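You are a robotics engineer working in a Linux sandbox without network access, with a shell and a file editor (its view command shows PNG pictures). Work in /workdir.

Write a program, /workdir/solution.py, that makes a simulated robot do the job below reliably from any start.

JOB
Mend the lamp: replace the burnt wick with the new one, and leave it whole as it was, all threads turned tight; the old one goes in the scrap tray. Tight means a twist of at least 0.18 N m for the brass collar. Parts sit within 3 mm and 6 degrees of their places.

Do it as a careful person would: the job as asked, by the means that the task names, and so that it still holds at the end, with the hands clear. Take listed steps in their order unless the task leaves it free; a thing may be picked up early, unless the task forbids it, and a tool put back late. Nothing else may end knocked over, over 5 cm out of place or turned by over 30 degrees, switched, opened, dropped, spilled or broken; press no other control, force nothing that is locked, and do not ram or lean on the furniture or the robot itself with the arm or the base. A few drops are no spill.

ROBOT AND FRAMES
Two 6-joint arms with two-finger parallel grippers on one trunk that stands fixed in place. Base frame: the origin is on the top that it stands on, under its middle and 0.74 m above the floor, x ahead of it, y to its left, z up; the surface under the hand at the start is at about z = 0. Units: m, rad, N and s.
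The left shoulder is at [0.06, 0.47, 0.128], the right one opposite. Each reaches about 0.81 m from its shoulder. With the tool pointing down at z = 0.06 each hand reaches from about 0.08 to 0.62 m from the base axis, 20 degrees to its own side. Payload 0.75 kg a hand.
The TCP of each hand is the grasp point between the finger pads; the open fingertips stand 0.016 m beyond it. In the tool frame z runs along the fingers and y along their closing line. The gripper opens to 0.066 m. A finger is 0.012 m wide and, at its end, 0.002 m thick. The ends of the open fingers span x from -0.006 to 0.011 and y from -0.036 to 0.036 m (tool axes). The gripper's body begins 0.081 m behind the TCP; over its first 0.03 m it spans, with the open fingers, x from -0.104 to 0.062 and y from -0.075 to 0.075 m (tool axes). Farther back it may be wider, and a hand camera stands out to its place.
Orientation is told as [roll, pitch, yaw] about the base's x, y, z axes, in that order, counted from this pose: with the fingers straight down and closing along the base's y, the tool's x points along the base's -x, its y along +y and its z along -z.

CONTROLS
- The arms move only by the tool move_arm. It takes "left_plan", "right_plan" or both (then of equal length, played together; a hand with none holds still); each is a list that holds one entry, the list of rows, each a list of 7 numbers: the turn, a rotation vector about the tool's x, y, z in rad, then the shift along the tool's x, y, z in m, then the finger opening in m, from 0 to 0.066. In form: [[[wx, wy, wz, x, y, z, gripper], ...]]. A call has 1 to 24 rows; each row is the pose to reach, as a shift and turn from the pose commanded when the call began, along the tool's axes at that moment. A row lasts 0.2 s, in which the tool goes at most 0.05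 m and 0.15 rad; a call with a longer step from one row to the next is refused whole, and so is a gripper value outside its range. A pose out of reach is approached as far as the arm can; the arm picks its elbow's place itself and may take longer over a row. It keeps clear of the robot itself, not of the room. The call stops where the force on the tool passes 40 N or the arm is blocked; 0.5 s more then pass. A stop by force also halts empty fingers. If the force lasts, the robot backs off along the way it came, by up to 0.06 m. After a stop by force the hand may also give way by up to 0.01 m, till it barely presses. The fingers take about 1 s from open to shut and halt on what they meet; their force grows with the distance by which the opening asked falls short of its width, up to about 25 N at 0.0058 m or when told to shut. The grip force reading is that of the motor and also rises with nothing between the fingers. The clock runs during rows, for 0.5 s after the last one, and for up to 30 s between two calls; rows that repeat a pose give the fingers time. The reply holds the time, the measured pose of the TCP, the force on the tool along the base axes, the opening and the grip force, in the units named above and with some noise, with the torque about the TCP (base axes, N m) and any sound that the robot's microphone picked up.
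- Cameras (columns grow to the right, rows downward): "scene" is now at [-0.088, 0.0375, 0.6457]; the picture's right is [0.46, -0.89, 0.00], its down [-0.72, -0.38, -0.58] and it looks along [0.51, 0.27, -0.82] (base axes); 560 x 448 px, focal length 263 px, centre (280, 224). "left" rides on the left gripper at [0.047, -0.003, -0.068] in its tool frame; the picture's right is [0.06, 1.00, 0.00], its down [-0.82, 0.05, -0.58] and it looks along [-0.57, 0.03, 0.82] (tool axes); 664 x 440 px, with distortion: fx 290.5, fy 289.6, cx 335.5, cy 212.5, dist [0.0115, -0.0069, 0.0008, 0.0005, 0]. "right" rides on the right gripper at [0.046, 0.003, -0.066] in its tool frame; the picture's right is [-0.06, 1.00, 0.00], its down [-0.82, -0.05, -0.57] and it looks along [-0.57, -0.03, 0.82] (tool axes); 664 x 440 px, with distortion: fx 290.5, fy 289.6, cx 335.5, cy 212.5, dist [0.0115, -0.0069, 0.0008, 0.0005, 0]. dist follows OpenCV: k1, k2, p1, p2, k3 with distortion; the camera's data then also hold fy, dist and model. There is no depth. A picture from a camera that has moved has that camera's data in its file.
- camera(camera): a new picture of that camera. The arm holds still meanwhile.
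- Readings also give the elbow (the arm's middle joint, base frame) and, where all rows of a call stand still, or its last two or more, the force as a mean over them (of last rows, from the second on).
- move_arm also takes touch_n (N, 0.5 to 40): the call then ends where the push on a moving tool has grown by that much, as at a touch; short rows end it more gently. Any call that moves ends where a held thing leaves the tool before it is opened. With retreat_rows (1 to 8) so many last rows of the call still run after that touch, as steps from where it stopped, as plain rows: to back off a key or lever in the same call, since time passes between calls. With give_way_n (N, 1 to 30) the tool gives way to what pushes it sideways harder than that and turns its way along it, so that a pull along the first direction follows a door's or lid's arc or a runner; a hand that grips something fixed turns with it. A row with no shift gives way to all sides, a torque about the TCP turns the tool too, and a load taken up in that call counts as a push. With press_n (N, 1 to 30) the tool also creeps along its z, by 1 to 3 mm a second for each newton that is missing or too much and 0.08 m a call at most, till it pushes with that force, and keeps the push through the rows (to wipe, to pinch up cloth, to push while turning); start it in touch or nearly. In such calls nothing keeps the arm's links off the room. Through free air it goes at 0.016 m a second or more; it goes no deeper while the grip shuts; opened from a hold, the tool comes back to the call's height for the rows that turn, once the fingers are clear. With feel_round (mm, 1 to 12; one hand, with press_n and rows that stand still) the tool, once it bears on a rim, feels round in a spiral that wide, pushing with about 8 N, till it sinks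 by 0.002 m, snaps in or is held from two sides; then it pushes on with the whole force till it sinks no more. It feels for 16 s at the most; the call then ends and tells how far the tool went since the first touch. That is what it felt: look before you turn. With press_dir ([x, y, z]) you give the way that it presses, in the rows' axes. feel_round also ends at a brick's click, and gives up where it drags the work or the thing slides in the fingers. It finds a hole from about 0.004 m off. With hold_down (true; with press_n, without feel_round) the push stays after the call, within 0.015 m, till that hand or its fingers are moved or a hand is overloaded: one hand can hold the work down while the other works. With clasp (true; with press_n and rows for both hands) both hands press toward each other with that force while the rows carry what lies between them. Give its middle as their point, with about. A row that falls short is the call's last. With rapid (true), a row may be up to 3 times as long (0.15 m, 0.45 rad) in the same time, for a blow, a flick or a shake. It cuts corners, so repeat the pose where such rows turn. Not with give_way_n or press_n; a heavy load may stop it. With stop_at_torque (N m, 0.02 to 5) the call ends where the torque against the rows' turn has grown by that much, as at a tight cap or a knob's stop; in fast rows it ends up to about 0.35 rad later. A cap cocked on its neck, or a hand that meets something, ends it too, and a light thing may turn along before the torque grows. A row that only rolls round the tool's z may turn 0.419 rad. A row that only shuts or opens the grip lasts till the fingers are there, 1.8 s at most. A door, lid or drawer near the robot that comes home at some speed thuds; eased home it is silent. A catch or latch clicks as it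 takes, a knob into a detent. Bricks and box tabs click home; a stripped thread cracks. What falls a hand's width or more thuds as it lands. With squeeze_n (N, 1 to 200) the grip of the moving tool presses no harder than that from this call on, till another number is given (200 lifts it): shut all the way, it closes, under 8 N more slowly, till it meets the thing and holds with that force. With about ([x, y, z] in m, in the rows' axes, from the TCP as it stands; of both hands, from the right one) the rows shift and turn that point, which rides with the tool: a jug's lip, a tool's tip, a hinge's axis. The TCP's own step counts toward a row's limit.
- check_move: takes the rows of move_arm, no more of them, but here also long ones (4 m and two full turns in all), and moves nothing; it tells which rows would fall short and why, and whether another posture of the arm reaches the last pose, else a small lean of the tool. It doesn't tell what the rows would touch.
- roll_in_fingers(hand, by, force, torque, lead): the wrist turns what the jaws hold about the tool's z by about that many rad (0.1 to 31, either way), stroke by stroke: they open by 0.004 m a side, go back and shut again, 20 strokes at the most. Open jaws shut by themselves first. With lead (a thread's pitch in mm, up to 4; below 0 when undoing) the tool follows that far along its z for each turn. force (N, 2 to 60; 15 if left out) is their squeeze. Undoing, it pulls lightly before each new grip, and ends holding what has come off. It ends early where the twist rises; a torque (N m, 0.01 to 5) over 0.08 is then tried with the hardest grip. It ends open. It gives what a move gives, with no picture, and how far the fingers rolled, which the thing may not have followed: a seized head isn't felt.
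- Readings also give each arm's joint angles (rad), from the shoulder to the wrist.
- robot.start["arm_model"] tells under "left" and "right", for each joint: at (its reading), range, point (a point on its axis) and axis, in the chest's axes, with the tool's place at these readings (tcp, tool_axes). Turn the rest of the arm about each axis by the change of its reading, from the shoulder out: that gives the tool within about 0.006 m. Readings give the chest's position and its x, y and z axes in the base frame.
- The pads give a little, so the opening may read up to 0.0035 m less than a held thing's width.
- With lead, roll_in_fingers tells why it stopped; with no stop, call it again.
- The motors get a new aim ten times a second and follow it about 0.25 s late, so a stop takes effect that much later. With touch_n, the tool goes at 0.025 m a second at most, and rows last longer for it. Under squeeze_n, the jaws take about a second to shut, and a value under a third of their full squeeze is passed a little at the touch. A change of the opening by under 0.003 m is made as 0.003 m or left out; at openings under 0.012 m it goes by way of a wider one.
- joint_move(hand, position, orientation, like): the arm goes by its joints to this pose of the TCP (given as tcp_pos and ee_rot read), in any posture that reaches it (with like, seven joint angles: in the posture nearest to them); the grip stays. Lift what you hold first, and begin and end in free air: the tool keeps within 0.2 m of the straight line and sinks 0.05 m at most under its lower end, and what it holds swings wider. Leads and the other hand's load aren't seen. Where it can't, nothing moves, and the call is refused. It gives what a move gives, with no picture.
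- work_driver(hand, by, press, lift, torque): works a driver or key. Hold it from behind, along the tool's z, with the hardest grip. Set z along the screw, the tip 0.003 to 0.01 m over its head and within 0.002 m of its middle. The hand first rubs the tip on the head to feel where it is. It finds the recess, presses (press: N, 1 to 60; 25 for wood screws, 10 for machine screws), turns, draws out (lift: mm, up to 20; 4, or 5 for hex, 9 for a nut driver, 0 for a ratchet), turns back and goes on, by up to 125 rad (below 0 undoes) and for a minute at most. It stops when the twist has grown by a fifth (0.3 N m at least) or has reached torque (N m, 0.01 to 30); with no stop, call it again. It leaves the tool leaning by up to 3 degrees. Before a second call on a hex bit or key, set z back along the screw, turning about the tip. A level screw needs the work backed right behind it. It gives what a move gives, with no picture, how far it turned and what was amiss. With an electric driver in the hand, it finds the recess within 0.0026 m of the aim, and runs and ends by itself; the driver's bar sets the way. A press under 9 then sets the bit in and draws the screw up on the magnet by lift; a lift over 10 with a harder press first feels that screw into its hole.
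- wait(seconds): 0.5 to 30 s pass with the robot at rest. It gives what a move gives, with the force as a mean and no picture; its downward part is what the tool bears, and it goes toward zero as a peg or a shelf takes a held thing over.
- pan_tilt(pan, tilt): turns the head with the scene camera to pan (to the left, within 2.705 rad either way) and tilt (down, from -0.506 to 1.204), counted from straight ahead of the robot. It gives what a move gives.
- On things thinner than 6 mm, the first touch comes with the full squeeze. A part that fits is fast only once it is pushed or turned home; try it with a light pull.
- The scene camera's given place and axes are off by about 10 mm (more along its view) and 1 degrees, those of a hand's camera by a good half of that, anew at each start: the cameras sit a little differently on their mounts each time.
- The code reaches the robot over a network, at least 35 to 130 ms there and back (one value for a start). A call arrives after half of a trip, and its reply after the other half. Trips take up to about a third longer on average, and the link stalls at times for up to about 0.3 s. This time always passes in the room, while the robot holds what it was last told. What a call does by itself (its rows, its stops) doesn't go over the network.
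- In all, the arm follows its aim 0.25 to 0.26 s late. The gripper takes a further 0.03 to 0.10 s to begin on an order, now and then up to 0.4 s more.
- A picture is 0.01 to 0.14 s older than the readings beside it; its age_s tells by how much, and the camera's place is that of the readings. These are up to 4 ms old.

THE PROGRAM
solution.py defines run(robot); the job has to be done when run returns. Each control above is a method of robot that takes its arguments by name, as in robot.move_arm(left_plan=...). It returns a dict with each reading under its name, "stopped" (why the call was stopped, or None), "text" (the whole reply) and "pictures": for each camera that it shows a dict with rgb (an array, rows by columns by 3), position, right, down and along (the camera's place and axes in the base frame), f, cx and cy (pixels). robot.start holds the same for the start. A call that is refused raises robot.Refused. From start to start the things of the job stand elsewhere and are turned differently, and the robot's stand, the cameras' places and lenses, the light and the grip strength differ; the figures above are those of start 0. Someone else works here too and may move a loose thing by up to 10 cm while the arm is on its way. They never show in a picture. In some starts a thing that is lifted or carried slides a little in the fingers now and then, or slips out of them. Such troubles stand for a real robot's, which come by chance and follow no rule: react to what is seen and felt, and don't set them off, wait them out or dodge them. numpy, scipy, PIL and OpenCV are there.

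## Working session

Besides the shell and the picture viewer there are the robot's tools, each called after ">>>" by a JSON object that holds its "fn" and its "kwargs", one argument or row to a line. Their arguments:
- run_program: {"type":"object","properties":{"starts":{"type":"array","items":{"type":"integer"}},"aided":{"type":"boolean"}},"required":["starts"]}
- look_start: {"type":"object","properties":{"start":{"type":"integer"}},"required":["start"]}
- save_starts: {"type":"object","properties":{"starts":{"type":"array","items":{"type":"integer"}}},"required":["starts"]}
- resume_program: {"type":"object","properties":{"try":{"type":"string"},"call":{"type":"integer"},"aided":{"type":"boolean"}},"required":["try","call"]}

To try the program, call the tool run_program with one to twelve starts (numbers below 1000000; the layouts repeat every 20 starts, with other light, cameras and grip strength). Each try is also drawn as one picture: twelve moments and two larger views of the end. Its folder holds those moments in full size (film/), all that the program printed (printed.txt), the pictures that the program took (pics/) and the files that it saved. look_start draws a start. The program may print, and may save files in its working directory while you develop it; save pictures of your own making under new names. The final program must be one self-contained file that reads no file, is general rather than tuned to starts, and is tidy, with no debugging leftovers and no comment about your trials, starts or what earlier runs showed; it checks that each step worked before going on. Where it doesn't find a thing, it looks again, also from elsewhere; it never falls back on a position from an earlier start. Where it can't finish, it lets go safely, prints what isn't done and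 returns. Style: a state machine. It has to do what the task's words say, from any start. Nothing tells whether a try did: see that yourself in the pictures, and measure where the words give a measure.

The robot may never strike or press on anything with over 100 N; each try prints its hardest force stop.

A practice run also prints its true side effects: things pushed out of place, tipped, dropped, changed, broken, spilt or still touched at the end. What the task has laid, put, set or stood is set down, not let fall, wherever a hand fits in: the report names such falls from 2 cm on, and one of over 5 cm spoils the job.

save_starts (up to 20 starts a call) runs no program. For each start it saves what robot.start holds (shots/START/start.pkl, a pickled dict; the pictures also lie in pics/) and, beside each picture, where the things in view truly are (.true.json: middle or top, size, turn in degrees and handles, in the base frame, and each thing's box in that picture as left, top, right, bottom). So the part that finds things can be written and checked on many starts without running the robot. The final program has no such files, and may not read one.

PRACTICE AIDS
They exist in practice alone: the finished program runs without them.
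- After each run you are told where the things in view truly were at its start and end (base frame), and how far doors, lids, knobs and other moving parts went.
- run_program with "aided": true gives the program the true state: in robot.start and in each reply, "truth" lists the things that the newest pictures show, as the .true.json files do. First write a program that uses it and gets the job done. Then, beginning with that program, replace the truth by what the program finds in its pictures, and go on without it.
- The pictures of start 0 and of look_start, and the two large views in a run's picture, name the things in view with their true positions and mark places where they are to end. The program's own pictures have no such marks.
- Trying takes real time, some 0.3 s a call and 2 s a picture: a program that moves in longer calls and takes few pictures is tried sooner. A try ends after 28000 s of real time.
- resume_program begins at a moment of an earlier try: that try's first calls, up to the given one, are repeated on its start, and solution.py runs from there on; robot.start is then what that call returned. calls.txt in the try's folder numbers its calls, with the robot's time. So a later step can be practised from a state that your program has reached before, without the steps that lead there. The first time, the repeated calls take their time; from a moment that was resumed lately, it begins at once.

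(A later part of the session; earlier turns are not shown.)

```bash
cd /workdir; ls -la . src dev runs; cat src/a_vision.py
```

```text
.:
total 68
drwxr-xr-x  8 agent agent  4096 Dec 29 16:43 .
drwxr-xr-x 22 root  root   4096 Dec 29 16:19 ..
drwxr-xr-x  2 agent agent  4096 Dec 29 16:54 dev
drwxr-xr-x  2 agent agent  4096 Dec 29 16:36 pics
drwxr-xr-x  7 agent agent  4096 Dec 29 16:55 runs
drwxr-xr-x 22 agent agent  4096 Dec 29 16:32 shots
-rw-r--r--  1 agent agent 34641 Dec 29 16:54 solution.py
drwxr-xr-x  2 agent agent  4096 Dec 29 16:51 src
drwxr-xr-x  3 agent agent  4096 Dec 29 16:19 start0

dev:
total 116
drwxr-xr-x 2 agent agent 4096 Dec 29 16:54 .
drwxr-xr-x 8 agent agent 4096 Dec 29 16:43 ..
-rw-r--r-- 1 agent agent 2500 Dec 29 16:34 base.py
-rw-r--r-- 1 agent agent  422 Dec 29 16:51 build.py
-rw-r--r-- 1 agent agent 2409 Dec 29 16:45 bundle.py
-rw-r--r-- 1 agent agent 1741 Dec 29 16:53 common.py
-rw-r--r-- 1 agent agent 2302 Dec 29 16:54 dbg0.py
-rw-r--r-- 1 agent agent 1144 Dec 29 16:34 e1.py
-rw-r--r-- 1 agent agent 1304 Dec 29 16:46 e2.py
-rw-r--r-- 1 agent agent 3040 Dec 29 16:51 e3.py
-rw-r--r-- 1 agent agent 2608 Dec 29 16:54 e4.py
-rw-r--r-- 1 agent agent  760 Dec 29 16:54 eh.py
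-rw-r--r-- 1 agent agent 5639 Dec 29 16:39 eng.py
-rw-r--r-- 1 agent agent  608 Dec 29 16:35 mont.py
-rw-r--r-- 1 agent agent    0 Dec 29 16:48 setshapes.py
-rw-r--r-- 1 agent agent  648 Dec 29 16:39 shapes.py
-rw-r--r-- 1 agent agent  564 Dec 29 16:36 t1.py
-rw-r--r-- 1 agent agent 1133 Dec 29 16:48 t10.py
-rw-r--r-- 1 agent agent 1772 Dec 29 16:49 t11.py
-rw-r--r-- 1 agent agent  226 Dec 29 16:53 t12.py
-rw-r--r-- 1 agent agent  773 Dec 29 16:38 t2.py
-rw-r--r-- 1 agent agent 2674 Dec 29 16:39 t3.py
-rw-r--r-- 1 agent agent 1393 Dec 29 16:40 t4.py
-rw-r--r-- 1 agent agent  645 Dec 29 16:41 t5.py
-rw-r--r-- 1 agent agent 1749 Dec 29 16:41 t6.py
-rw-r--r-- 1 agent agent 2897 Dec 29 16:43 t7.py
-rw-r--r-- 1 agent agent 1152 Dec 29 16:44 t8.py
-rw-r--r-- 1 agent agent 1534 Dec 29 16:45 t9.py
-rw-r--r-- 1 agent agent  744 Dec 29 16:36 vt.py

runs:
total 28
drwxr-xr-x 7 agent agent 4096 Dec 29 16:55 .
drwxr-xr-x 8 agent agent 4096 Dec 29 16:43 ..
drwxr-xr-x 4 agent agent 4096 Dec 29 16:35 002_start0
drwxr-xr-x 4 agent agent 4096 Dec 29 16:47 003_start0
drwxr-xr-x 4 agent agent 4096 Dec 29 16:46 003_start19
drwxr-xr-x 4 agent agent 4096 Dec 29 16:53 004_start0
drwxr-xr-x 4 agent agent 4096 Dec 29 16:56 005_start0

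src:
total 44
drwxr-xr-x 2 agent agent  4096 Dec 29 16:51 .
drwxr-xr-x 8 agent agent  4096 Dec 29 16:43 ..
-rw-r--r-- 1 agent agent 17005 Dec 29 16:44 a_vision.py
-rw-r--r-- 1 agent agent  3063 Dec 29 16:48 b_shapes.py
-rw-r--r-- 1 agent agent  2252 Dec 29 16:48 c_kin.py
-rw-r--r-- 1 agent agent  6711 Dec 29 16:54 d_hand.py
import cv2
import numpy as np
from scipy.spatial.transform import Rotation

UP = np.array([0.0, 0.0, 1.0])


# ---------------------------------------------------------------- geometry

def unit(v):
    return v / (np.linalg.norm(v, axis=-1, keepdims=True) + 1e-12)


def turn(vector):
    return Rotation.from_rotvec(vector).as_matrix()


def turn_of(matrix):
    return Rotation.from_matrix(matrix).as_rotvec()


def swing(a, b):
    """The shortest turn that takes direction a to direction b."""
    a, b = unit(a), unit(b)
    normal = np.cross(a, b)
    if np.linalg.norm(normal) < 1e-9 and a @ b < 0:
        return turn(np.pi * unit(np.cross(a, [a[1] + 0.3, a[2] + 0.5, a[0]])))
    return turn(unit(normal) * np.arctan2(np.linalg.norm(normal), a @ b))


def angle(a, b):
    return float(np.arccos(np.clip(unit(a) @ unit(b), -1, 1)))


class Pose:
    """A rigid motion: a turn R, then a shift p."""

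    def __init__(self, R=np.eye(3), p=(0, 0, 0)):
        self.R, self.p = np.array(R, float), np.array(p, float)

    def __matmul__(self, other):
        return Pose(self.R @ other.R, self.R @ other.p + self.p)

    def __call__(self, points):
        return np.asarray(points) @ self.R.T + self.p

    @property
    def inv(self):
        return Pose(self.R.T, -self.R.T @ self.p)

    @property
    def axis(self):
        return self.R[:, 2]

    def shifted(self, by):
        return Pose(self.R, self.p + by)

    def turned(self, R, about):
        return Pose(R @ self.R, R @ (self.p - about) + about)


# ------------------------------------------------------------------ shapes

# What tells the inside of an outline from its outside, as weights on L*a*b*.
NONE, ANY, DARK, RED, YELLOW, BRIGHT = range(6)
CUES = np.array([[0, 0, 0], [0, 0, 0], [-1, 0, 0], [0.2, 1.6, 0.4], [0, 0, 1.6], [1, 0, 0]], np.float32)


class Turned:
    """A turned part. Its profile runs outward and up: radius and height in mm,
    the cue of an outline there, and the cue of a crease that shows on the face."""

    def __init__(self, profile, clear=False):
        rows = np.array([tuple(row) + (NONE,) * (4 - len(row)) for row in profile], float)
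        self.rz, self.cue, self.crease = rows[:, :2] / 1000, rows[:, 2].astype(int), rows[:, 3].astype(int)
        self.clear = clear
        run = np.roll(self.rz, -1, 0) - self.rz
        self.normal = unit(np.c_[run[:, 1], -run[:, 0]])
        self.radius, self.height = self.rz.max(0)
        grid = np.zeros((int(self.height * 4000) + 3, int(self.radius * 4000) + 3), np.uint8)
        cv2.fillPoly(grid, [np.int32(np.round(self.rz * 4000)) + [0, 1]], 1)
        self.grid = cv2.erode(grid, np.ones((3, 3), np.uint8)).astype(bool)

    def edges(self, eye, step):
        """Rows of point, tangent, outward normal and cue for the edges that face the eye."""
        rho, bearing, h = np.hypot(eye[0], eye[1]) + 1e-9, np.arctan2(eye[1], eye[0]), eye[2]
        rows = []
        for i, (r, z) in enumerate(self.rz):
            if not (self.cue[i] or self.crease[i]):
                continue
            before, after = self.normal[i - 1], self.normal[i]
            count = max(12, int(2 * np.pi * r / step))
            a = (np.arange(count) + 0.5) * 2 * np.pi / count
            faces = [n[0] * (rho * np.cos(a) - r) + n[1] * (h - z) > 0 for n in (before, after)]
            outline = (faces[0] != faces[1]) & (before[0] * after[1] > before[1] * after[0])
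            cue = np.where(outline, self.cue[i], self.crease[i] * (faces[0] & faces[1]))
            c, s, one = np.cos(a + bearing), np.sin(a + bearing), np.ones(count)
            n = before + after
            rows.append(np.c_[r * c, r * s, z * one, -s, c, 0 * one, n[0] * c, n[0] * s, n[1] * one, cue][cue > 0])
            j = (i + 1) % len(self.rz)
            if not (self.cue[i] and self.cue[j]) or after[0] < 1e-3:
                continue
            cosine = (r + after[1] * (z - h) / after[0]) / rho
            if abs(cosine) >= 1:
                continue
            for a in bearing + np.arccos(cosine) * np.array([1, -1]):
                lift = np.array([[np.cos(a), np.sin(a), 0], [0, 0, 1]])
                start, run = self.rz[i] @ lift, (self.rz[j] - self.rz[i]) @ lift
                count = int(round(np.linalg.norm(np.cross(run, unit(eye - start))) / step))
                share = (np.arange(count) + 0.5) / max(count, 1)
                rest = np.r_[unit(run), after @ lift, self.cue[i]]
                rows.append(np.c_[start + np.outer(share, run), np.tile(rest, (count, 1))])
        return np.vstack(rows) if rows else np.zeros((0, 10))

    def hides(self, points, eye):
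        """Which of the points lie behind this part, seen from the eye."""
        if self.clear or not len(points):
            return np.zeros(len(points), bool)
        t = np.r_[np.arange(0.0015, 0.02, 0.00075), np.arange(0.02, 0.2, 0.0015)]
        ray = points[:, None] + unit(eye - points)[:, None] * t[:, None]
        r = (np.hypot(ray[..., 0], ray[..., 1]) * 4000 + 0.5).astype(int)
        z = np.floor(ray[..., 2] * 4000 + 1.5).astype(int)
        near = (r < self.grid.shape[1]) & (z >= 0) & (z < self.grid.shape[0])
        near &= t < np.linalg.norm(eye - points, axis=1)[:, None]
        return (near & self.grid[z * near, r * near]).any(1)


class Stack:
    """Turned parts on one axis, each at its height."""

    def __init__(self, *layers):
        self.layers = layers
        self.radius = max(part.radius for part, _ in layers)
        self.height = max(part.height + z for part, z in layers)

    def edges(self, eye, step):
        rows = [part.edges(eye - z * UP, step) for part, z in self.layers]
        for block, (_, z) in zip(rows, self.layers):
            block[:, 2] += z
        rows = np.vstack(rows)
        return rows[~self.hides(rows[:, :3], eye)]

    def hides(self, points, eye):
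        return np.any([part.hides(points - z * UP, eye - z * UP) for part, z in self.layers], 0)


class Lines:
    """Straight edges, each as start, end, outward normal (mm) and cue."""

    def __init__(self, lines):
        self.lines = [(np.array(a) / 1000, np.array(b) / 1000, n, cue) for a, b, n, cue in lines]

    def edges(self, eye, step):
        rows = []
        for a, b, normal, cue in self.lines:
            count = max(3, int(np.linalg.norm(b - a) / step))
            share = (np.arange(count) + 0.5) / count
            rows.append(np.c_[a + np.outer(share, b - a), np.tile(np.r_[unit(b - a), normal, cue], (count, 1))])
        return np.vstack(rows)


# ---------------------------------------------------------------- pictures

class Picture:
    """One picture. Points are given in the camera's axes (right, down, along)."""

    def __init__(self, data):
        self.rgb = np.ascontiguousarray(data["rgb"], np.uint8)
        self.size = np.array(self.rgb.shape[1::-1])
        self.f = np.array([data["f"], data.get("fy", data["f"])], float)
        self.centre = np.array([data["cx"], data["cy"]], float)
        self.dist = np.array(data.get("dist", np.zeros(5)), float)
        u, _, v = np.linalg.svd(np.array([data["right"], data["down"], data["along"]], float).T)
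        self.pose = Pose(u @ v, data["position"])
        lab = cv2.cvtColor(self.rgb.astype(np.float32) / 255, cv2.COLOR_RGB2Lab)
        self.lab = cv2.GaussianBlur(lab, (0, 0), 0.7)
        self.free = np.ones(self.rgb.shape[:2], np.uint8)

    def pixels(self, points):
        depth = np.maximum(points[..., 2], 1e-3)
        x, y = points[..., 0] / depth, points[..., 1] / depth
        k1, k2, p1, p2, k3 = self.dist
        r2 = np.minimum(x * x + y * y, 3.0)
        radial = 1 + r2 * (k1 + r2 * (k2 + r2 * k3))
        return self.centre + self.f * np.stack([x * radial + 2 * p1 * x * y + p2 * (r2 + 2 * x * x),
                                                y * radial + 2 * p2 * x * y + p1 * (r2 + 2 * y * y)], -1)

    def rays(self, pixels):
        K = np.array([[self.f[0], 0, self.centre[0]], [0, self.f[1], self.centre[1]], [0, 0, 1]])
        flat = cv2.undistortPoints(np.asarray(pixels, float).reshape(-1, 1, 2), K, self.dist).reshape(-1, 2)
        return np.c_[flat, np.ones(len(flat))]

    def sample(self, pixels, image=None):
        at = pixels.astype(np.float32)
        return cv2.remap(self.lab if image is None else image, at[..., 0], at[..., 1], cv2.INTER_LINEAR,
                         borderMode=cv2.BORDER_REPLICATE)

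    def shows(self, pixels):
        inside = ((pixels > 3) & (pixels < self.size - 4)).all(-1)
        at = np.clip(np.round(pixels), 0, self.size - 1).astype(int)
        return inside & (self.free[at[..., 1], at[..., 0]] > 0)

    def cover(self, points, margin=3):
        """Leave out what lies behind the convex hull of these points."""
        hull = cv2.convexHull(np.int32(np.clip(self.pixels(points), -3000, 3000)))
        cv2.fillConvexPoly(self.free, hull, 0)
        cv2.polylines(self.free, [hull], True, 0, 2 * margin)

    def trace(self, model, pose, spacing=3.0):
        """The model's visible edges: points, pixels, outward normals and cues."""
        eye = pose.inv.p
        distance = max(np.linalg.norm(eye - UP * getattr(model, "height", 0) / 2), 0.05)
        rows = model.edges(eye, spacing * distance / self.f[0])
        points = pose(rows[:, :3])
        at = self.pixels(points)
        along = unit(self.pixels(points + 1e-4 * rows[:, 3:6] @ pose.R.T) - at)
        normal = np.c_[along[:, 1], -along[:, 0]]
        outward = ((self.pixels(points + 1e-4 * rows[:, 6:9] @ pose.R.T) - at) * normal).sum(1)
        normal *= np.where(outward < 0, -1, 1)[:, None]
        keep = self.shows(at) & (points[:, 2] > 0.01)
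        return points[keep], at[keep], normal[keep], rows[keep, 9].astype(int)

    def snap(self, at, normal, cue, reach):
        """Offset along the normal to the likeliest edge near each pixel, and its contrast."""
        t = np.arange(-2 * reach - 2, 2 * reach + 2.01, 0.5)
        line = at[:, None] + normal[:, None] * t[:, None]
        side = 1.2 * np.c_[-normal[:, 1], normal[:, 0]][:, None]
        colour = (self.sample(line - side) + self.sample(line) + self.sample(line + side)) / 3
        fall, t = colour[:, :-2] - colour[:, 2:], t[1:-1]
        contrast = np.linalg.norm(fall, axis=2)
        signed = np.einsum("ntc,nc->nt", fall, CUES[cue])
        contrast = np.where((cue == ANY)[:, None], contrast, np.clip(2 * signed, 0, contrast))
        peak = (contrast[:, 1:-1] >= contrast[:, :-2]) & (contrast[:, 1:-1] > contrast[:, 2:])
        merit = peak * np.sqrt(contrast[:, 1:-1]) * np.exp(-0.5 * (t[1:-1] / reach) ** 2)
        best, row = merit.argmax(1) + 1, np.arange(len(at))
        a, b, c = (contrast[row, best + k] for k in (-1, 0, 1))
        found = merit.max(1) > 0
        return (t[best] + 0.25 * (a - c) / np.minimum(a - 2 * b + c, -1e-6)) * found, b * found


class Fit:
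    """A model's pose in a picture. Support is the share of its edges that the picture bears out."""

    def __init__(self, pose, support=0.0, count=0, strain=0.0):
        self.pose, self.support, self.count, self.strain = pose, support, count, strain
        self.merit = support * min(1.0, count / 40) - 0.01 * strain


def refine(picture, model, pose, guess, pivot, shift, tilt, reaches=(3, 2, 1.5, 1, 1)):
    """Draw the model's edges onto the picture's. The guess holds it softly: its
    pivot to within shift, and its axes to within tilt."""
    stiffness = np.r_[np.ones(3) / tilt ** 2, np.ones(3) / shift ** 2]

    def strayed():
        return np.r_[turn_of(pose.R @ guess.R.T), pose(pivot) - guess(pivot)]

    for reach in reaches + (None,):
        points, at, normal, cue = picture.trace(model, pose)
        if len(at) < 12:
            return Fit(pose)
        offset, contrast = picture.snap(at, normal, cue, reach or 1)
        trust = contrast ** 2 / (contrast ** 2 + 4)
        if reach is None:
            support = float(np.mean(trust * np.exp(-0.5 * (offset / 0.7) ** 2)))
            return Fit(pose, support, len(at), float(strayed() ** 2 @ stiffness))
        slope = normal * picture.f / points[:, 2:]
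        slope = np.c_[slope, -(slope * points[:, :2]).sum(1) / points[:, 2]]
        J = np.c_[np.cross(points - pose(pivot), slope), slope]
        x, away = np.zeros(6), strayed()
        for _ in range(6):
            weight = trust / (1 + ((offset - J @ x) / (0.5 * reach)) ** 2) / reach ** 2
            x = np.linalg.solve(J.T @ (J * weight[:, None]) + np.diag(stiffness),
                                J.T @ (weight * offset) - stiffness * away)
        pose = pose.turned(turn(x[:3]), pose(pivot)).shifted(x[3:])


def edge_maps(picture, aim, focal, half):
    """Look along aim with a new focal length and rate, for every cue and each of
    16 directions, how well an edge of that kind shows at each pixel."""
    u = np.arange(-half, half + 1) / focal
    rays = np.stack(np.broadcast_arrays(u[None, :], u[:, None], 1.0), -1)
    at = picture.pixels(rays @ aim.T)
    smooth = cv2.GaussianBlur(picture.lab, (0, 0), max(0.3, 0.55 * picture.f[0] / focal))
    colour = picture.sample(at, smooth)
    gx, gy = (cv2.Sobel(colour, cv2.CV_32F, k, 1 - k) / 8 for k in (1, 0))
    total = (gx * gx + gy * gy).sum(2) + 4
    shown = picture.shows(at)
    maps = np.zeros((len(CUES), 16) + total.shape, np.float32)
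    for k in range(16):
        fall = -(np.float32(np.cos(k * np.pi / 8)) * gx + np.float32(np.sin(k * np.pi / 8)) * gy)
        energy = (fall * fall).sum(2)
        rating = np.clip(4 * energy / (total - 3.99) - 3, 0, 1) * energy / total
        for cue in range(1, len(CUES)):
            sign = 1 if cue == ANY else np.clip(2 * (fall @ CUES[cue]) / np.sqrt(energy + 1e-6), 0, 1)
            maps[cue, k] = np.where(shown, rating * sign, 0.25)
        maps[:, k] = [0.5 * (m + cv2.dilate(m, np.ones((3, 3), np.uint8))) for m in maps[:, k]]
    return maps


def locate(picture, model, guess, shift, tilt, slide=None):
    """Find a turned model near a guess of its pose. The guess may be off by about
    shift (m) and tilt (rad), and across the view by slide (m)."""
    slide = slide or shift
    pivot = UP * model.height / 2
    middle = guess(pivot)
    distance = np.linalg.norm(middle)
    points, _, normal, cue = picture.trace(model, guess, 2.0)
    if len(points) < 12:
        return Fit(guess)
    aim = swing(UP, middle)
    flat = points @ aim
    span = np.abs(flat[:, :2] / flat[:, 2:]).max()
    focal = min(picture.f[0] * 0.8, 45 / span)
    window = int(np.clip(2.5 * slide / distance * focal, 3, 60))
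    half = int(1.5 * span * focal) + window + 6
    maps = np.lib.stride_tricks.sliding_window_view(edge_maps(picture, aim, focal, half), (2 * window + 1,) * 2, (2, 3))
    pick = np.linspace(0, len(points) - 1, min(len(points), 140)).astype(int)
    along = np.c_[-normal[pick, 1], normal[pick, 0], np.zeros(len(pick))] @ aim
    along = along[:, :2] - flat[pick, :2] / flat[pick, 2:] * along[:, 2:]
    heading = np.round(np.arctan2(-along[:, 0], along[:, 1]) * 8 / np.pi).astype(int) % 16
    cue, arms = cue[pick], points[pick] - middle

    def steps(extent, per_pixel):
        count = min(int(extent / per_pixel / 1.5 + 0.5), 6)
        return np.linspace(-extent, extent, 2 * count + 1) if count else [0.0]

    lever = np.percentile(np.abs(arms @ aim[:, 2]), 90) + 1e-3
    leans = steps(2 * tilt, distance / focal / lever)
    u = np.arange(-window, window + 1) / focal * distance / slide
    penalty = 0.004 * (u[:, None] ** 2 + u[None, :] ** 2)
    trials = []
    for a in leans:
        for b in leans:
            lean = turn(guess.R @ [a, b, 0])
            leaning = arms @ lean.T @ aim
            for depth in steps(2.5 * shift, distance / focal / span):
                seen = leaning + UP * (distance + depth)
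                at = np.round(seen[:, :2] / np.maximum(seen[:, 2:], 0.01) * focal).astype(int)
                at = np.clip(at + half - window, 0, 2 * (half - window))
                score = maps[cue, heading, at[:, 1], at[:, 0]].mean(0) - penalty
                row, col = np.unravel_index(score.argmax(), score.shape)
                cost = 0.004 * ((a * a + b * b) / tilt ** 2 + (depth / shift) ** 2)
                trials.append((score[row, col] - cost, lean, depth, (col - window) / focal, (row - window) / focal))
    trials.sort(key=lambda trial: -trial[0])
    starts, fits = [], []
    for _, lean, depth, x, y in trials[:60]:
        aside = swing(middle, aim @ [x, y, 1])
        pose = guess.turned(lean, middle).shifted(aim[:, 2] * depth).turned(aside, np.zeros(3))
        marks = picture.pixels(pose(np.array([[0, 0, 0], [0, 0, model.height], [model.radius, 0, pivot[2]]])))
        if len(starts) < 4 and all(np.abs(marks - other).max() > 3 for other in starts):
            starts.append(marks)
            fits.append(refine(picture, model, pose, guess, pivot, max(shift, slide), tilt))
    fits.append(refine(picture, model, guess, guess, pivot, max(shift, slide), tilt))
    return max(fits, key=lambda fit: fit.merit)
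```

```bash
cd /workdir; cat src/b_shapes.py src/c_kin.py src/d_hand.py
```

```text
from a_vision import *


# ------------------------------------------------------- the lamp and hands

BASE = Turned([(0, 0, NONE), (66, 0, DARK), (66, 6.5, DARK), (40, 12, NONE), (14, 22, NONE), (14, 34, NONE),
               (29.8, 37.4, RED), (41.9, 44.9, RED), (47.2, 50.8, RED), (51, 60.3, RED), (49.9, 66, RED), (46.1, 74.6, RED),
               (41.4, 80.1, RED), (18, 86, NONE), (18, 100, NONE), (9, 100, NONE), (9, 70, NONE), (0, 70, NONE)])
COLLAR = Turned([(19, 0, NONE), (26.3, 0, ANY), (26.3, 13, ANY), (28, 13, ANY), (28, 16, ANY), (26.3, 16, ANY),
                 (26.3, 26, ANY), (26.6, 28, ANY, ANY), (25, 28, NONE), (25, 16, NONE), (10, 16, NONE),
                 (10, 12, NONE), (19, 12, NONE)])
CONE = Turned([(16, 0, NONE), (17.5, 0, ANY), (17.5, 25, ANY), (10, 35, ANY, ANY), (9, 35, NONE), (16, 25, NONE)])
CHIMNEY = Turned([(22, 0, NONE), (24, 0, NONE), (23.7, 14, ANY), (28.3, 38.4, ANY), (29, 54.8, ANY), (26.3, 64.5, ANY),
                  (17.4, 91.7, ANY), (18.6, 135, ANY, ANY), (16.4, 135, ANY, ANY), (15.4, 92, NONE), (27, 53, NONE),
                  (22, 14, NONE)], clear=True)
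WICK = Turned([(0, 0, NONE), (7.4, 0, YELLOW), (8.5, 2.2, YELLOW), (8.5, 28, YELLOW), (16, 28.5, YELLOW), (16, 31, ANY),
               (7.5, 31, ANY), (7.5, 60, ANY), (6.25, 60, ANY), (6.25, 66.5, ANY), (4.6, 68, ANY), (0, 68, NONE)])


def finger_edges(gap):
    """The straight edges of both fingers in the tool's axes."""
    lines = []
    for side in (-1, 1):
        y = side * gap * 500
        lines += [((6.5, y, 16), (-3.1, y, 16), (0, -side, 1), DARK),
                  ((-3.1, y, 16), (-14.6, y, -52), (-1, -side, 0), DARK),
                  ((7.6, y + side, 14.1), (19.2, y + side * 13.1, -31.9), (1, side, 0), DARK)]
    return Lines(lines)


def finger_blocks(gap):
    """Convex blocks that make up both fingers, as corner points in the tool's axes."""
    blade = [(7, 0, 16), (-3.1, 0, 16), (7, 1, 16), (22, 0, -44), (22, 16, -44), (-16, 0, -60), (-16, 16, -44)]
    knuckle = [(x, y, z) for x, z in ((22, -42), (28, -48), (30.5, -55), (28, -62), (-16, -60)) for y in (0, 30)]
    return [(np.array(block) / 1000 + [0, gap / 2, 0]) * [1, side, 1] for block in (blade, knuckle) for side in (-1, 1)]


def find_fingers(picture, guess, gap):
    """Where the tool truly lies in the axes of its camera."""
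    model = finger_edges(gap)
    light = cv2.GaussianBlur(np.log(picture.lab[..., 0] + 10), (0, 0), 2.5)
    slope = np.dstack([cv2.Sobel(light, cv2.CV_32F, k, 1 - k) for k in (1, 0)]) / 8
    slope /= np.linalg.norm(slope, axis=2, keepdims=True) + 0.04
    points, _, normal, _ = picture.trace(model, guess, 6)
    across, deep = np.arange(-0.015, 0.0151, 0.001), np.arange(-0.022, 0.0221, 0.002)
    shifts = np.stack(np.meshgrid(across, across, deep), -1).reshape(-1, 3)
    score = (picture.sample(picture.pixels(points + shifts[:, None]), slope) * normal).sum(2).mean(1)
    return refine(picture, model, guess.shifted(shifts[score.argmax()]), guess, np.zeros(3), 0.006, 0.012,
                  (4, 3, 2, 1.5, 1, 1))
from b_shapes import *


# -------------------------------------------------------------------- arms

TOOL_DOWN = np.diag([-1.0, 1.0, -1.0])


def tool_pose(reply, side):
    return Pose(Rotation.from_euler("xyz", reply[side + "_ee_rot"]).as_matrix() @ TOOL_DOWN, reply[side + "_tcp_pos"])


def twist(start, end):
    """The shift and turn, in base axes, that take one pose to another."""
    return np.r_[end.p - start.p, turn_of(end.R @ start.R.T)]


def twisted(pose, by):
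    return Pose(turn(by[3:]) @ pose.R, pose.p + by[:3])


class Chain:
    """The joints of one arm."""

    def __init__(self, start, side):
        model = start["arm_model"][side]
        chest = Pose(np.array(start["chest axes"], float).T, start["chest position"])
        self.used = [i for i, axis in enumerate(model["axis"]) if np.any(axis)]
        self.rest = np.array(model["at"])[self.used]
        self.limits = np.array(model["range"])[self.used]
        self.points = chest(np.array(model["point"])[self.used])
        self.axes = unit(np.array(model["axis"])[self.used]) @ chest.R.T
        u, _, v = np.linalg.svd(np.array(model["tool_axes"]).T)
        self.tool = chest @ Pose(u @ v, model["tcp"])
        self.shoulder = self.points[1]

    def forward(self, angles):
        """The tool's pose, its Jacobian and the joints' places."""
        carried, points, axes = Pose(), [], []
        for point, axis, by in zip(self.points, self.axes, angles - self.rest):
            points.append(carried(point))
            axes.append(carried.R @ axis)
            carried = carried.turned(turn(axes[-1] * by), points[-1])
        tool = carried @ self.tool
        return tool, np.r_[np.cross(axes, tool.p - np.array(points)).T, np.array(axes).T], np.array(points)

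    def solve(self, goal, angles):
        """Joint angles near the given ones that reach the goal, or None."""
        for _ in range(60):
            tool, J, _ = self.forward(angles)
            miss = twist(tool, goal)
            if np.abs(miss).max() < 1e-5:
                return angles
            step = np.linalg.solve(J.T @ J + 1e-5 * np.eye(len(angles)), J.T @ miss)
            angles = np.clip(angles + step * min(1, 0.3 / np.abs(step).max()), *self.limits.T)
        return None
from c_kin import *


OPEN = 0.066


class Trouble(Exception):
    """A step did not go as it should."""


class Hand:
    """One arm with its gripper and camera. Poses are true ones, as far as the
    arm's joint offsets are known from what its camera has seen."""

    def __init__(self, robot, side):
        self.robot, self.side = robot, side
        self.chain = Chain(robot.start, side)
        self.offsets = np.zeros(6)
        self.sightings = []
        self.sag = np.array([0, 0.012, 0.009, 0, 0, 0.002])
        self.play = np.array([0.003, 0.011, 0.008, 0.002, 0.005, 0.003])
        self.take(robot.start)
        self.resync()
        self.opening = self.gap
        self.mount = None

    def take(self, reply):
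        self.reply = reply
        self.read = tool_pose(reply, self.side)
        self.gap = reply[self.side + "_finger_gap"]
        angles = np.array(reply[self.side + "_joint angles"])[self.chain.used]
        solved = self.chain.solve(self.read, angles)
        self.angles = angles if solved is None else solved

    @property
    def pose(self):
        return self.chain.forward(self.angles + self.offsets)[0]

    def lag(self):
        """How far each joint stands from its command."""
        commanded = self.chain.solve(self.command, self.angles)
        return self.sag.copy() if commanded is None else self.angles - commanded

    def resync(self):
        """Guess the commanded pose after a call that has changed it."""
        self.command = self.chain.forward(self.angles - self.sag)[0]
        self.adrift = True

    def move(self, *goals, gap=None, step=0.03, spin=0.12, free=True, **options):
        """Go along straight lines through the goals. Each joint's command leads by
        its friction and sag, which are learnt from moves through free air."""
        self.opening = self.opening if gap is None else gap
        here, angles, lag = self.pose, self.angles + self.offsets, self.lag()
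        commands, run = [], np.zeros(6)
        for goal in goals:
            whole = twist(here, goal)
            count = max(1, int(np.ceil(max(np.linalg.norm(whole[:3]) / step, np.linalg.norm(whole[3:]) / spin))))
            for k in range(1, count + 1):
                onward = self.chain.solve(twisted(here, whole * k / count), angles)
                if onward is None:
                    raise Trouble("a pose is out of reach")
                change, angles = onward - angles, onward
                run = np.where(run * change > 0, run + change, change)
                lag = np.clip(lag - 8 * change, self.sag - self.play, self.sag + self.play)
                commands.append(self.chain.forward(angles - self.offsets - lag)[0])
            here = goal
        self.send(commands, **options)
        if free and not self.reply["stopped"]:
            surprise = (self.lag() - lag) * (np.abs(run) > 0.003)
            if self.adrift or np.abs(surprise).max() > 0.025:
                self.command = self.chain.forward(self.angles - lag)[0]
                self.adrift = np.abs(run[1:3]).min() < 0.01
                return True
            self.sag += 0.5 * surprise
            self.play = np.clip(self.play - 0.25 * surprise * np.sign(run), 0.001, 0.03)
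        return not self.reply["stopped"]

    def send(self, commands, **options):
        poses, last = [], self.command
        for command in commands:
            whole = twist(last, command)
            count = max(1, int(np.ceil(max(np.linalg.norm(whole[:3]) / 0.048, np.linalg.norm(whole[3:]) / 0.145))))
            poses += [twisted(last, whole * k / count) for k in range(1, count + 1)]
            last = command
        for first in range(0, len(poses), 24):
            batch = poses[first:first + 24]
            steps = [self.command.inv @ pose for pose in batch]
            rows = [[*map(float, turn_of(s.R)), *map(float, s.p), float(self.opening)] for s in steps]
            self.take(self.robot.move_arm(**{self.side + "_plan": [rows]}, **options))
            self.command = batch[-1]
            if self.reply["stopped"]:
                return self.resync()

    def settle(self, goal, within=0.0006, tries=3):
        """Go to a pose and correct until the readings show it."""
        for _ in range(tries):
            self.move(goal)
            miss = twist(self.pose, goal)
            if np.linalg.norm(miss[:3]) < within and np.linalg.norm(miss[3:]) < 12 * within:
                break

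    def grip(self, gap, **options):
        self.opening = gap
        self.send([self.command], **options)

    def look(self):
        picture = Picture(self.robot.camera(camera=self.side)["pictures"][self.side])
        if self.mount is None:
            fit = find_fingers(picture, picture.pose.inv @ self.read, self.gap)
            if fit.support < 0.6:
                raise Trouble("the hand's camera does not show the fingers")
            self.mount = fit.pose
        for block in finger_blocks(self.gap):
            picture.cover(self.mount(block))
        return picture

    @property
    def camera(self):
        return self.pose @ self.mount.inv

    def calibrate(self, name, seen, foot, tilt_error):
        """Refit the joint offsets to all the upright things seen so far. The thing
        is at seen in the camera's axes, with its foot at that height."""
        tool, J, _ = self.chain.forward(self.angles)
        thing = tool @ self.mount.inv @ seen
        point = thing(UP * (0.06 - foot))
        shifts = J[:3] + np.cross(J[3:].T, point - tool.p).T
        leans = np.cross(J[3:].T, thing.axis).T[:2]
        self.sightings.append((name, self.angles[:5], np.r_[shifts, leans],
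                               np.r_[UP * 0.06 - point, -thing.axis[:2]], tilt_error))
        names = sorted({sighting[0] for sighting in self.sightings})
        rows = [np.c_[np.diag(1 / np.array([0.01, 0.02, 0.03, 0.06, 0.06, 0.03])), np.zeros((6, 2 * len(names) + 1))]]
        for name, angles, slopes, misses, tilt_error in self.sightings:
            places = np.zeros((5, 2 * len(names)))
            places[[0, 1], 2 * names.index(name) + np.arange(2)] = -1
            errors = np.r_[0.001, 0.001, 0.0015, tilt_error, tilt_error]
            errors *= 1 + 2 * np.linalg.norm(angles - self.angles[:5])
            rows.append(np.c_[slopes, places, misses] / errors[:, None])
        rows = np.vstack(rows)
        self.offsets = np.linalg.lstsq(rows[:, :-1], rows[:, -1], rcond=None)[0][:6]

    def upright(self, at, spin=0.0):
        """The tool pointing down at a point, facing away from the shoulder but for spin."""
        away = np.asarray(at) - self.chain.shoulder
        return Pose(turn(UP * (np.arctan2(away[1], away[0]) + spin)) @ TOOL_DOWN, at)
```

```bash
cd /workdir; cat dev/build.py dev/dbg0.py dev/eh.py dev/e4.py dev/common.py dev/bundle.py dev/t12.py dev/mont.py
```

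```text
import sys,glob,re
parts=sorted(glob.glob('/workdir/src/[a-z]_*.py'))
if len(sys.argv)>1 and sys.argv[1].startswith('upto='):
    parts=[p for p in parts if p.split('/')[-1][0]<=sys.argv[1][5]]; sys.argv.pop(1)
out=''
for p in parts+sys.argv[1:]:
    s=open(p).read(); s=re.sub(r'^from [a-z]_\w+ import \*\n','',s,flags=re.M)
    out+=('\n\n' if out else '')+s.strip('\n')+'\n'
open('/workdir/solution.py','w').write(out)
import pickle
np.set_printoptions(suppress=True,linewidth=200,precision=1,floatmode='fixed')
VIEWS=[]
def truth(h,*names):
    for t in h.reply.get('truth',[]):
        if any(n in t['name'] for n in names) and 'centre' in t: print('     TRUE',t['name'],t['centre'],'yaw',t['yaw'],'tilt',t['tilt'],t['foot_top_z'])
def state(h,tag):
    r=h.reply; s=h.side
    print(f"{tag}: t={r['time']} p={h.pose.p*1000} ax={np.degrees(h.pose.axis[:2])} gap={h.gap} gf={r[s+'_finger_force']} f={r[s+'_ft_force']} tq={r[s+'_wrist_torque']} lag={h.lag()*1000} stop={r['stopped']}", {k:v for k,v in r.items() if not k.startswith(('left','right','chest','head')) and k not in('truth','text','pictures','time','stopped')} or '')
def keep(h,pic,tag,**kw):
    VIEWS.append(dict(tag=tag,rgb=pic.rgb,free=np.packbits(pic.free),f=pic.f,centre=pic.centre,dist=pic.dist,cam=(h.camera.R,h.camera.p),mount=(h.mount.R,h.mount.p),gap=h.gap,truth=h.reply.get('truth'),**kw))
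    pickle.dump(VIEWS[-1],open(f'v{len(VIEWS):03d}.pkl','wb'))
class Spy:
    def __init__(s,r): s._r=r; s.start=r.start; s.Refused=r.Refused; s.n=0; s.f=open('replies.txt','w')
    def __getattr__(s,name):
        def call(**kw):
            s.n+=1; r=getattr(s._r,name)(**kw)
            t=[l for l in r['text'].split('\n') if not l.startswith(('left_','right_','chest','head','left joints','right joints','time','taken'))]
            s.f.write(f"{s.n} {name} { {k:v for k,v in kw.items() if 'plan' not in k} } {t}\n"); s.f.flush()
            if t and name!='camera': print('   TEXT',s.n,t)
            return r
        return call
def save(h,name,**kw):
    r=h.robot; h.robot=None; print('SAVED',name,'at call',r.n+getattr(r,'n0',0)); pickle.dump((h.__dict__,kw),open(name+'.pkl','wb')) if 0 else None
    d=dict(h.__dict__); d['chain']={k:((v.R,v.p) if isinstance(v,Pose) else v) for k,v in h.chain.__dict__.items()}
    d={k:(('POSE',v.R,v.p) if isinstance(v,Pose) else v) for k,v in d.items()}; pickle.dump((d,kw),open(name+'.pkl','wb')); h.robot=r
def restore(robot,path):
    d,kw=pickle.load(open(path,'rb')); h=Hand.__new__(Hand); c=Chain.__new__(Chain); c.__dict__=d['chain']; c.tool=Pose(*c.tool)
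    h.__dict__={k:(Pose(*v[1:]) if isinstance(v,tuple) and v[0]=='POSE' else v) for k,v in d.items()}; h.chain=c; h.robot=robot
    return h,kw
def see(h,name,model,at,foot=0.0,shift=0.005,tilt=0.03,cal=0.005):
    pic=h.look(); F=locate(pic,model,h.camera.inv@Pose(p=at),shift,tilt,shift*1.5)
    if cal and F.support>0.45: h.calibrate(name,F.pose,foot,cal)
    w=h.camera@F.pose; keep(h,pic,name,pose=(F.pose.R,F.pose.p))
    print('  see',name,'%.2f'%F.support,F.count,w.p*1000,np.degrees(w.axis[:2]),'offs',np.degrees(h.offsets))
    return w
def over(h,p,z):
    g=h.upright([p[0],p[1],z]); return g.shifted(-0.0025*g.R[:,0])
def orbit(h,name,model,p,zc,d=0.05,cal=0.005):
    for pitch,spin in ((0.0,0),(0.35,0.0),(0.7,0.0),(0.35,0.7),(0.2,-0.7)):
        g=h.upright([p[0],p[1],zc+d],spin); g=g.turned(turn(-g.R[:,1]*pitch),np.array([p[0],p[1],zc]))
        h.move(g); see(h,name,model,p,cal=cal)
def run(robot):
    robot=Spy(robot); h=Hand(robot,'left'); L=np.array([0.295,0.15,0]); LAMP=Stack((BASE,0),(COLLAR,.091),(CHIMNEY,.107))
    h.move(over(h,L,0.30)); state(h,'over')
    L=see(h,'lamp',LAMP,L,shift=0.01,tilt=0.05).p
    h.settle(over(h,L,0.265)); state(h,'over')
    L=see(h,'lamp',LAMP,L).p
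    h.move(over(h,L,0.227),step=0.01); state(h,'down'); print(over(h,L,0.227).p*1000)
    h.settle(over(h,L,0.227)); state(h,'down'); see(h,'lamp',LAMP,L)
    h.grip(0.0,squeeze_n=15); state(h,'grip'); truth(h,'chimney','base')
    h.move(over(h,L,0.275),step=0.01); state(h,'lift'); truth(h,'chimney','base','cone')
    keep(h,h.look(),'held chimney')
    S=np.array([0.31,0.31,0])
    h.move(over(h,S,0.275),over(h,S,0.135)); state(h,'above'); truth(h,'chimney'); keep(h,h.look(),'held chimney')
    for z in (0.124,0.120,0.116): h.move(over(h,S,z),step=0.005,free=False); state(h,'set'); truth(h,'chimney')
    h.grip(OPEN); state(h,'open'); truth(h,'chimney')
    h.move(over(h,S,0.165)); see(h,'chim',Stack((CHIMNEY,0)),S,cal=None)
    B=Stack((BASE,0),(COLLAR,.091),(CONE,.107))
    h.move(over(h,S,0.19),over(h,L,0.19)); L=see(h,'lamp',B,L).p
    h.settle(over(h,L,0.165)); L=see(h,'lamp',B,L).p
    h.grip(0.046); h.move(over(h,L,0.137),step=0.01);h.settle(over(h,L,0.137)); state(h,'down'); see(h,'lamp',B,L)
    h.grip(0.0,squeeze_n=15); state(h,'grip'); truth(h,'cone','base')
    h.move(over(h,L,0.18),step=0.01); state(h,'lift'); truth(h,'cone'); keep(h,h.look(),'held cone')
    S=np.array([0.17,0.28,0])
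    h.move(over(h,S,0.18),over(h,S,0.045)); state(h,'above'); truth(h,'cone'); keep(h,h.look(),'held cone')
    for z in (0.034,0.030,0.026): h.move(over(h,S,z),step=0.005,free=False); state(h,'set'); truth(h,'cone')
    h.grip(OPEN); state(h,'open'); truth(h,'cone')
    h.move(over(h,S,0.07))
    B=Stack((BASE,0),(COLLAR,.091),(WICK,.072))
    h.move(over(h,S,0.19),over(h,L,0.19)); L=see(h,'lamp',B,L).p
    h.settle(over(h,L,0.15)); L=see(h,'lamp',B,L).p
    g=h.upright([L[0],L[1],0.110])
    h.move(g,step=0.01);h.settle(g); state(h,'down'); see(h,'lamp',B,L)
    save(h,'atcollar',L=L)
    def at(spin,dz=0): return h.upright([L[0],L[1],0.110+dz],spin)
    h.move(at(-2.5),spin=0.14); state(h,'wound'); see(h,'lamp',B,L)
    h.grip(0.0,squeeze_n=200); state(h,'grip'); truth(h,'collar','base')
    for a in (-2.4,-2.3,-2.2,-2,-1.5,-1,0,1,2,2.5):
        h.move(at(a,(a+2.5)*0.003/6.28),free=False); state(h,'turn %.1f'%a); truth(h,'collar','base')
    h.grip(OPEN); state(h,'open'); truth(h,'collar','base','burnt')
    see(h,'lamp',B,L,cal=None)
    save(h,'stroke1',L=L)
import sys,json,pickle,glob,os
sys.path.insert(0,'/workdir/src')
from a_vision import *
np.set_printoptions(suppress=True,linewidth=200,precision=3)
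R0=np.diag([-1.,1,-1])
def rpy2R(r): return Rotation.from_euler('xyz', r).as_matrix() @ R0
def load(path):
    path=path[:-4] if path.endswith('.png') else path
    j=json.load(open(path+'.json')); j['rgb']=cv2.imread(path+'.png')[:,:,::-1].copy(); return Picture(j)
def draw(pic,items,s=2,mask=False):
    im=(255*(pic.rgb[:,:,::-1]/255.)**0.7).astype(np.uint8)
    if mask: im[pic.free==0]=im[pic.free==0]//2+np.array([60,0,60],np.uint8)
    im=cv2.resize(im,None,fx=s,fy=s,interpolation=cv2.INTER_CUBIC)
    for model,pose in items:
        _,at,n,cue=pic.trace(model,pose)
        if not len(at): continue
        off,c=pic.snap(at,n,cue,1)
        for u,o,k in zip(at,off,c): cv2.circle(im,tuple(np.int32(((u+.5)*s-.5)*16)),12,(0,255,0) if abs(o)<0.8 and k>1.5 else (255,0,255),-1,cv2.LINE_AA,4)
    return im
def grid(ims,cols,out='/workdir/pics/m.png'):
    h=max(i.shape[0] for i in ims); w=max(i.shape[1] for i in ims)
    ims=[np.pad(i,((0,h-i.shape[0]),(0,w-i.shape[1]),(0,0))) for i in ims]
    while len(ims)%cols: ims.append(np.zeros_like(ims[0]))
    cv2.imwrite(out,np.vstack([np.hstack(ims[i:i+cols]) for i in range(0,len(ims),cols)]))
def view(path):
    v=pickle.load(open(path,'rb')); R=v['cam'][0]
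    pic=Picture(dict(rgb=v['rgb'],f=v['f'][0],fy=v['f'][1],cx=v['centre'][0],cy=v['centre'][1],dist=v['dist'],right=R[:,0],down=R[:,1],along=R[:,2],position=v['cam'][1]))
    pic.free=np.unpackbits(v['free'])[:pic.free.size].reshape(pic.free.shape).copy()
    v['mount']=Pose(*v['mount'])
    for k in ('pose','guess'):
        if k in v: v[k]=Pose(*v[k])
    return pic,v
from common import *
def rebuild(part):
    prof=[(r*1000,z*1000,c,k) for (r,z),c,k in zip(part.rz,part.cue,part.crease)]
    part.__init__(prof,part.clear)
def show(part):
    N=['NONE','ANY','DARK','RED','YELLOW','BRIGHT']
    return ', '.join(f"({r*1000:.1f}, {z*1000:.1f}, {N[c]}"+(f", {N[k]})" if k else ")") for (r,z),c,k in zip(part.rz,part.cue,part.crease))
def bundle(views,parts,fixed,reaches=(4,3,3,2,2,1.5,1,1,1),sig=0.001):
    """views: [pic, stack, pose]; fixed: {(part,vertex,coord)}"""
    base={}; n=0
    for p in parts: base[id(p)]=n; n+=2*len(p.rz)
    x0=np.concatenate([p.rz.ravel() for p in parts])
    pr=np.full(n,1/sig**2)
    for p,i,c in fixed: pr[base[id(p)]+2*i+c]=1e14
    for reach in reaches:
        N=n+6*len(views); H=np.zeros((N,N)); b=np.zeros(N)
        for k,v in enumerate(views):
            pic,st,pose=v
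            P,at,nr,cue=pic.trace(st,pose,2.0); off,con=pic.snap(at,nr,cue,reach)
            w=con**2/(con**2+4)/(1+(off/(0.6*reach))**2)/0.7**2
            sl=nr*pic.f/P[:,2:]; sl=np.c_[sl,-(sl*P[:,:2]).sum(1)/P[:,2]]
            J=np.zeros((len(P),N)); J[:,n+6*k:n+6*k+6]=np.c_[np.cross(P-pose.p,sl),sl]
            X=pose.inv(P); so=sl@pose.R; rad=unit(X*[1,1,0]); g=np.c_[(so*rad).sum(1),so[:,2]]
            best=np.full(len(P),9.); info=[None]*len(P)
            for part,z in st.layers:
                q=np.c_[np.hypot(X[:,0],X[:,1]),X[:,2]-z]
                for i in range(len(part.rz)):
                    j=(i+1)%len(part.rz); d=part.rz[j]-part.rz[i]; u=np.clip((q-part.rz[i])@d/(d@d+1e-15),0,1)
                    e=np.linalg.norm(part.rz[i]+u[:,None]*d-q,axis=1)
                    for m in np.nonzero(e<best)[0]: best[m]=e[m]; info[m]=(part,i,j,u[m])
            for m,(part,i,j,u) in enumerate(info):
                if id(part) in base:
                    o=base[id(part)]; J[m,o+2*i:o+2*i+2]+=(1-u)*g[m]; J[m,o+2*j:o+2*j+2]+=u*g[m]
            H+=J.T@(J*w[:,None]); b+=J.T@(w*off)
        x=np.concatenate([p.rz.ravel() for p in parts])
        H[:n,:n]+=np.diag(pr); b[:n]-=pr*(x-x0); H[n:,n:]+=np.diag(np.tile([100,100,100,1e3,1e3,1e3],len(views)))
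        d=np.linalg.solve(H,b)
        for p in parts: p.rz=p.rz+d[base[id(p)]:base[id(p)]+2*len(p.rz)].reshape(-1,2); rebuild(p)
        for k,v in enumerate(views):
            y=d[n+6*k:n+6*k+6]; v[2]=v[2].turned(turn(y[:3]),v[2].p).shifted(y[3:])
    for p in parts: print(show(p))
from common import *
D=sys.argv[1]; ims=[]
for k in sys.argv[2:]:
    pic,v=view(f'{D}/v{int(k):03d}.pkl'); im=draw(pic,[])[:620,360:980].copy(); cv2.putText(im,k+v['tag'],(4,14),0,0.5,(0,255,0),1); ims.append(im)
grid(ims,3)
import sys,cv2,numpy as np
def mont(files,out,cols=3,scale=1.0):
    ims=[]
    for f in files:
        im=cv2.imread(f); 
        im=cv2.resize(im,(int(664*scale),int(440*scale)),interpolation=cv2.INTER_AREA if scale<1 else cv2.INTER_CUBIC)
        cv2.putText(im,f.split('/')[-1][:-4],(4,14),cv2.FONT_HERSHEY_SIMPLEX,0.5,(0,255,0),1); ims.append(im)
    while len(ims)%cols: ims.append(np.zeros_like(ims[0]))
    cv2.imwrite(out,np.vstack([np.hstack(ims[i:i+cols]) for i in range(0,len(ims),cols)]))
if __name__=='__main__':
    mont(sys.argv[3:],'/workdir/pics/m.png',int(sys.argv[1]),float(sys.argv[2]))
```

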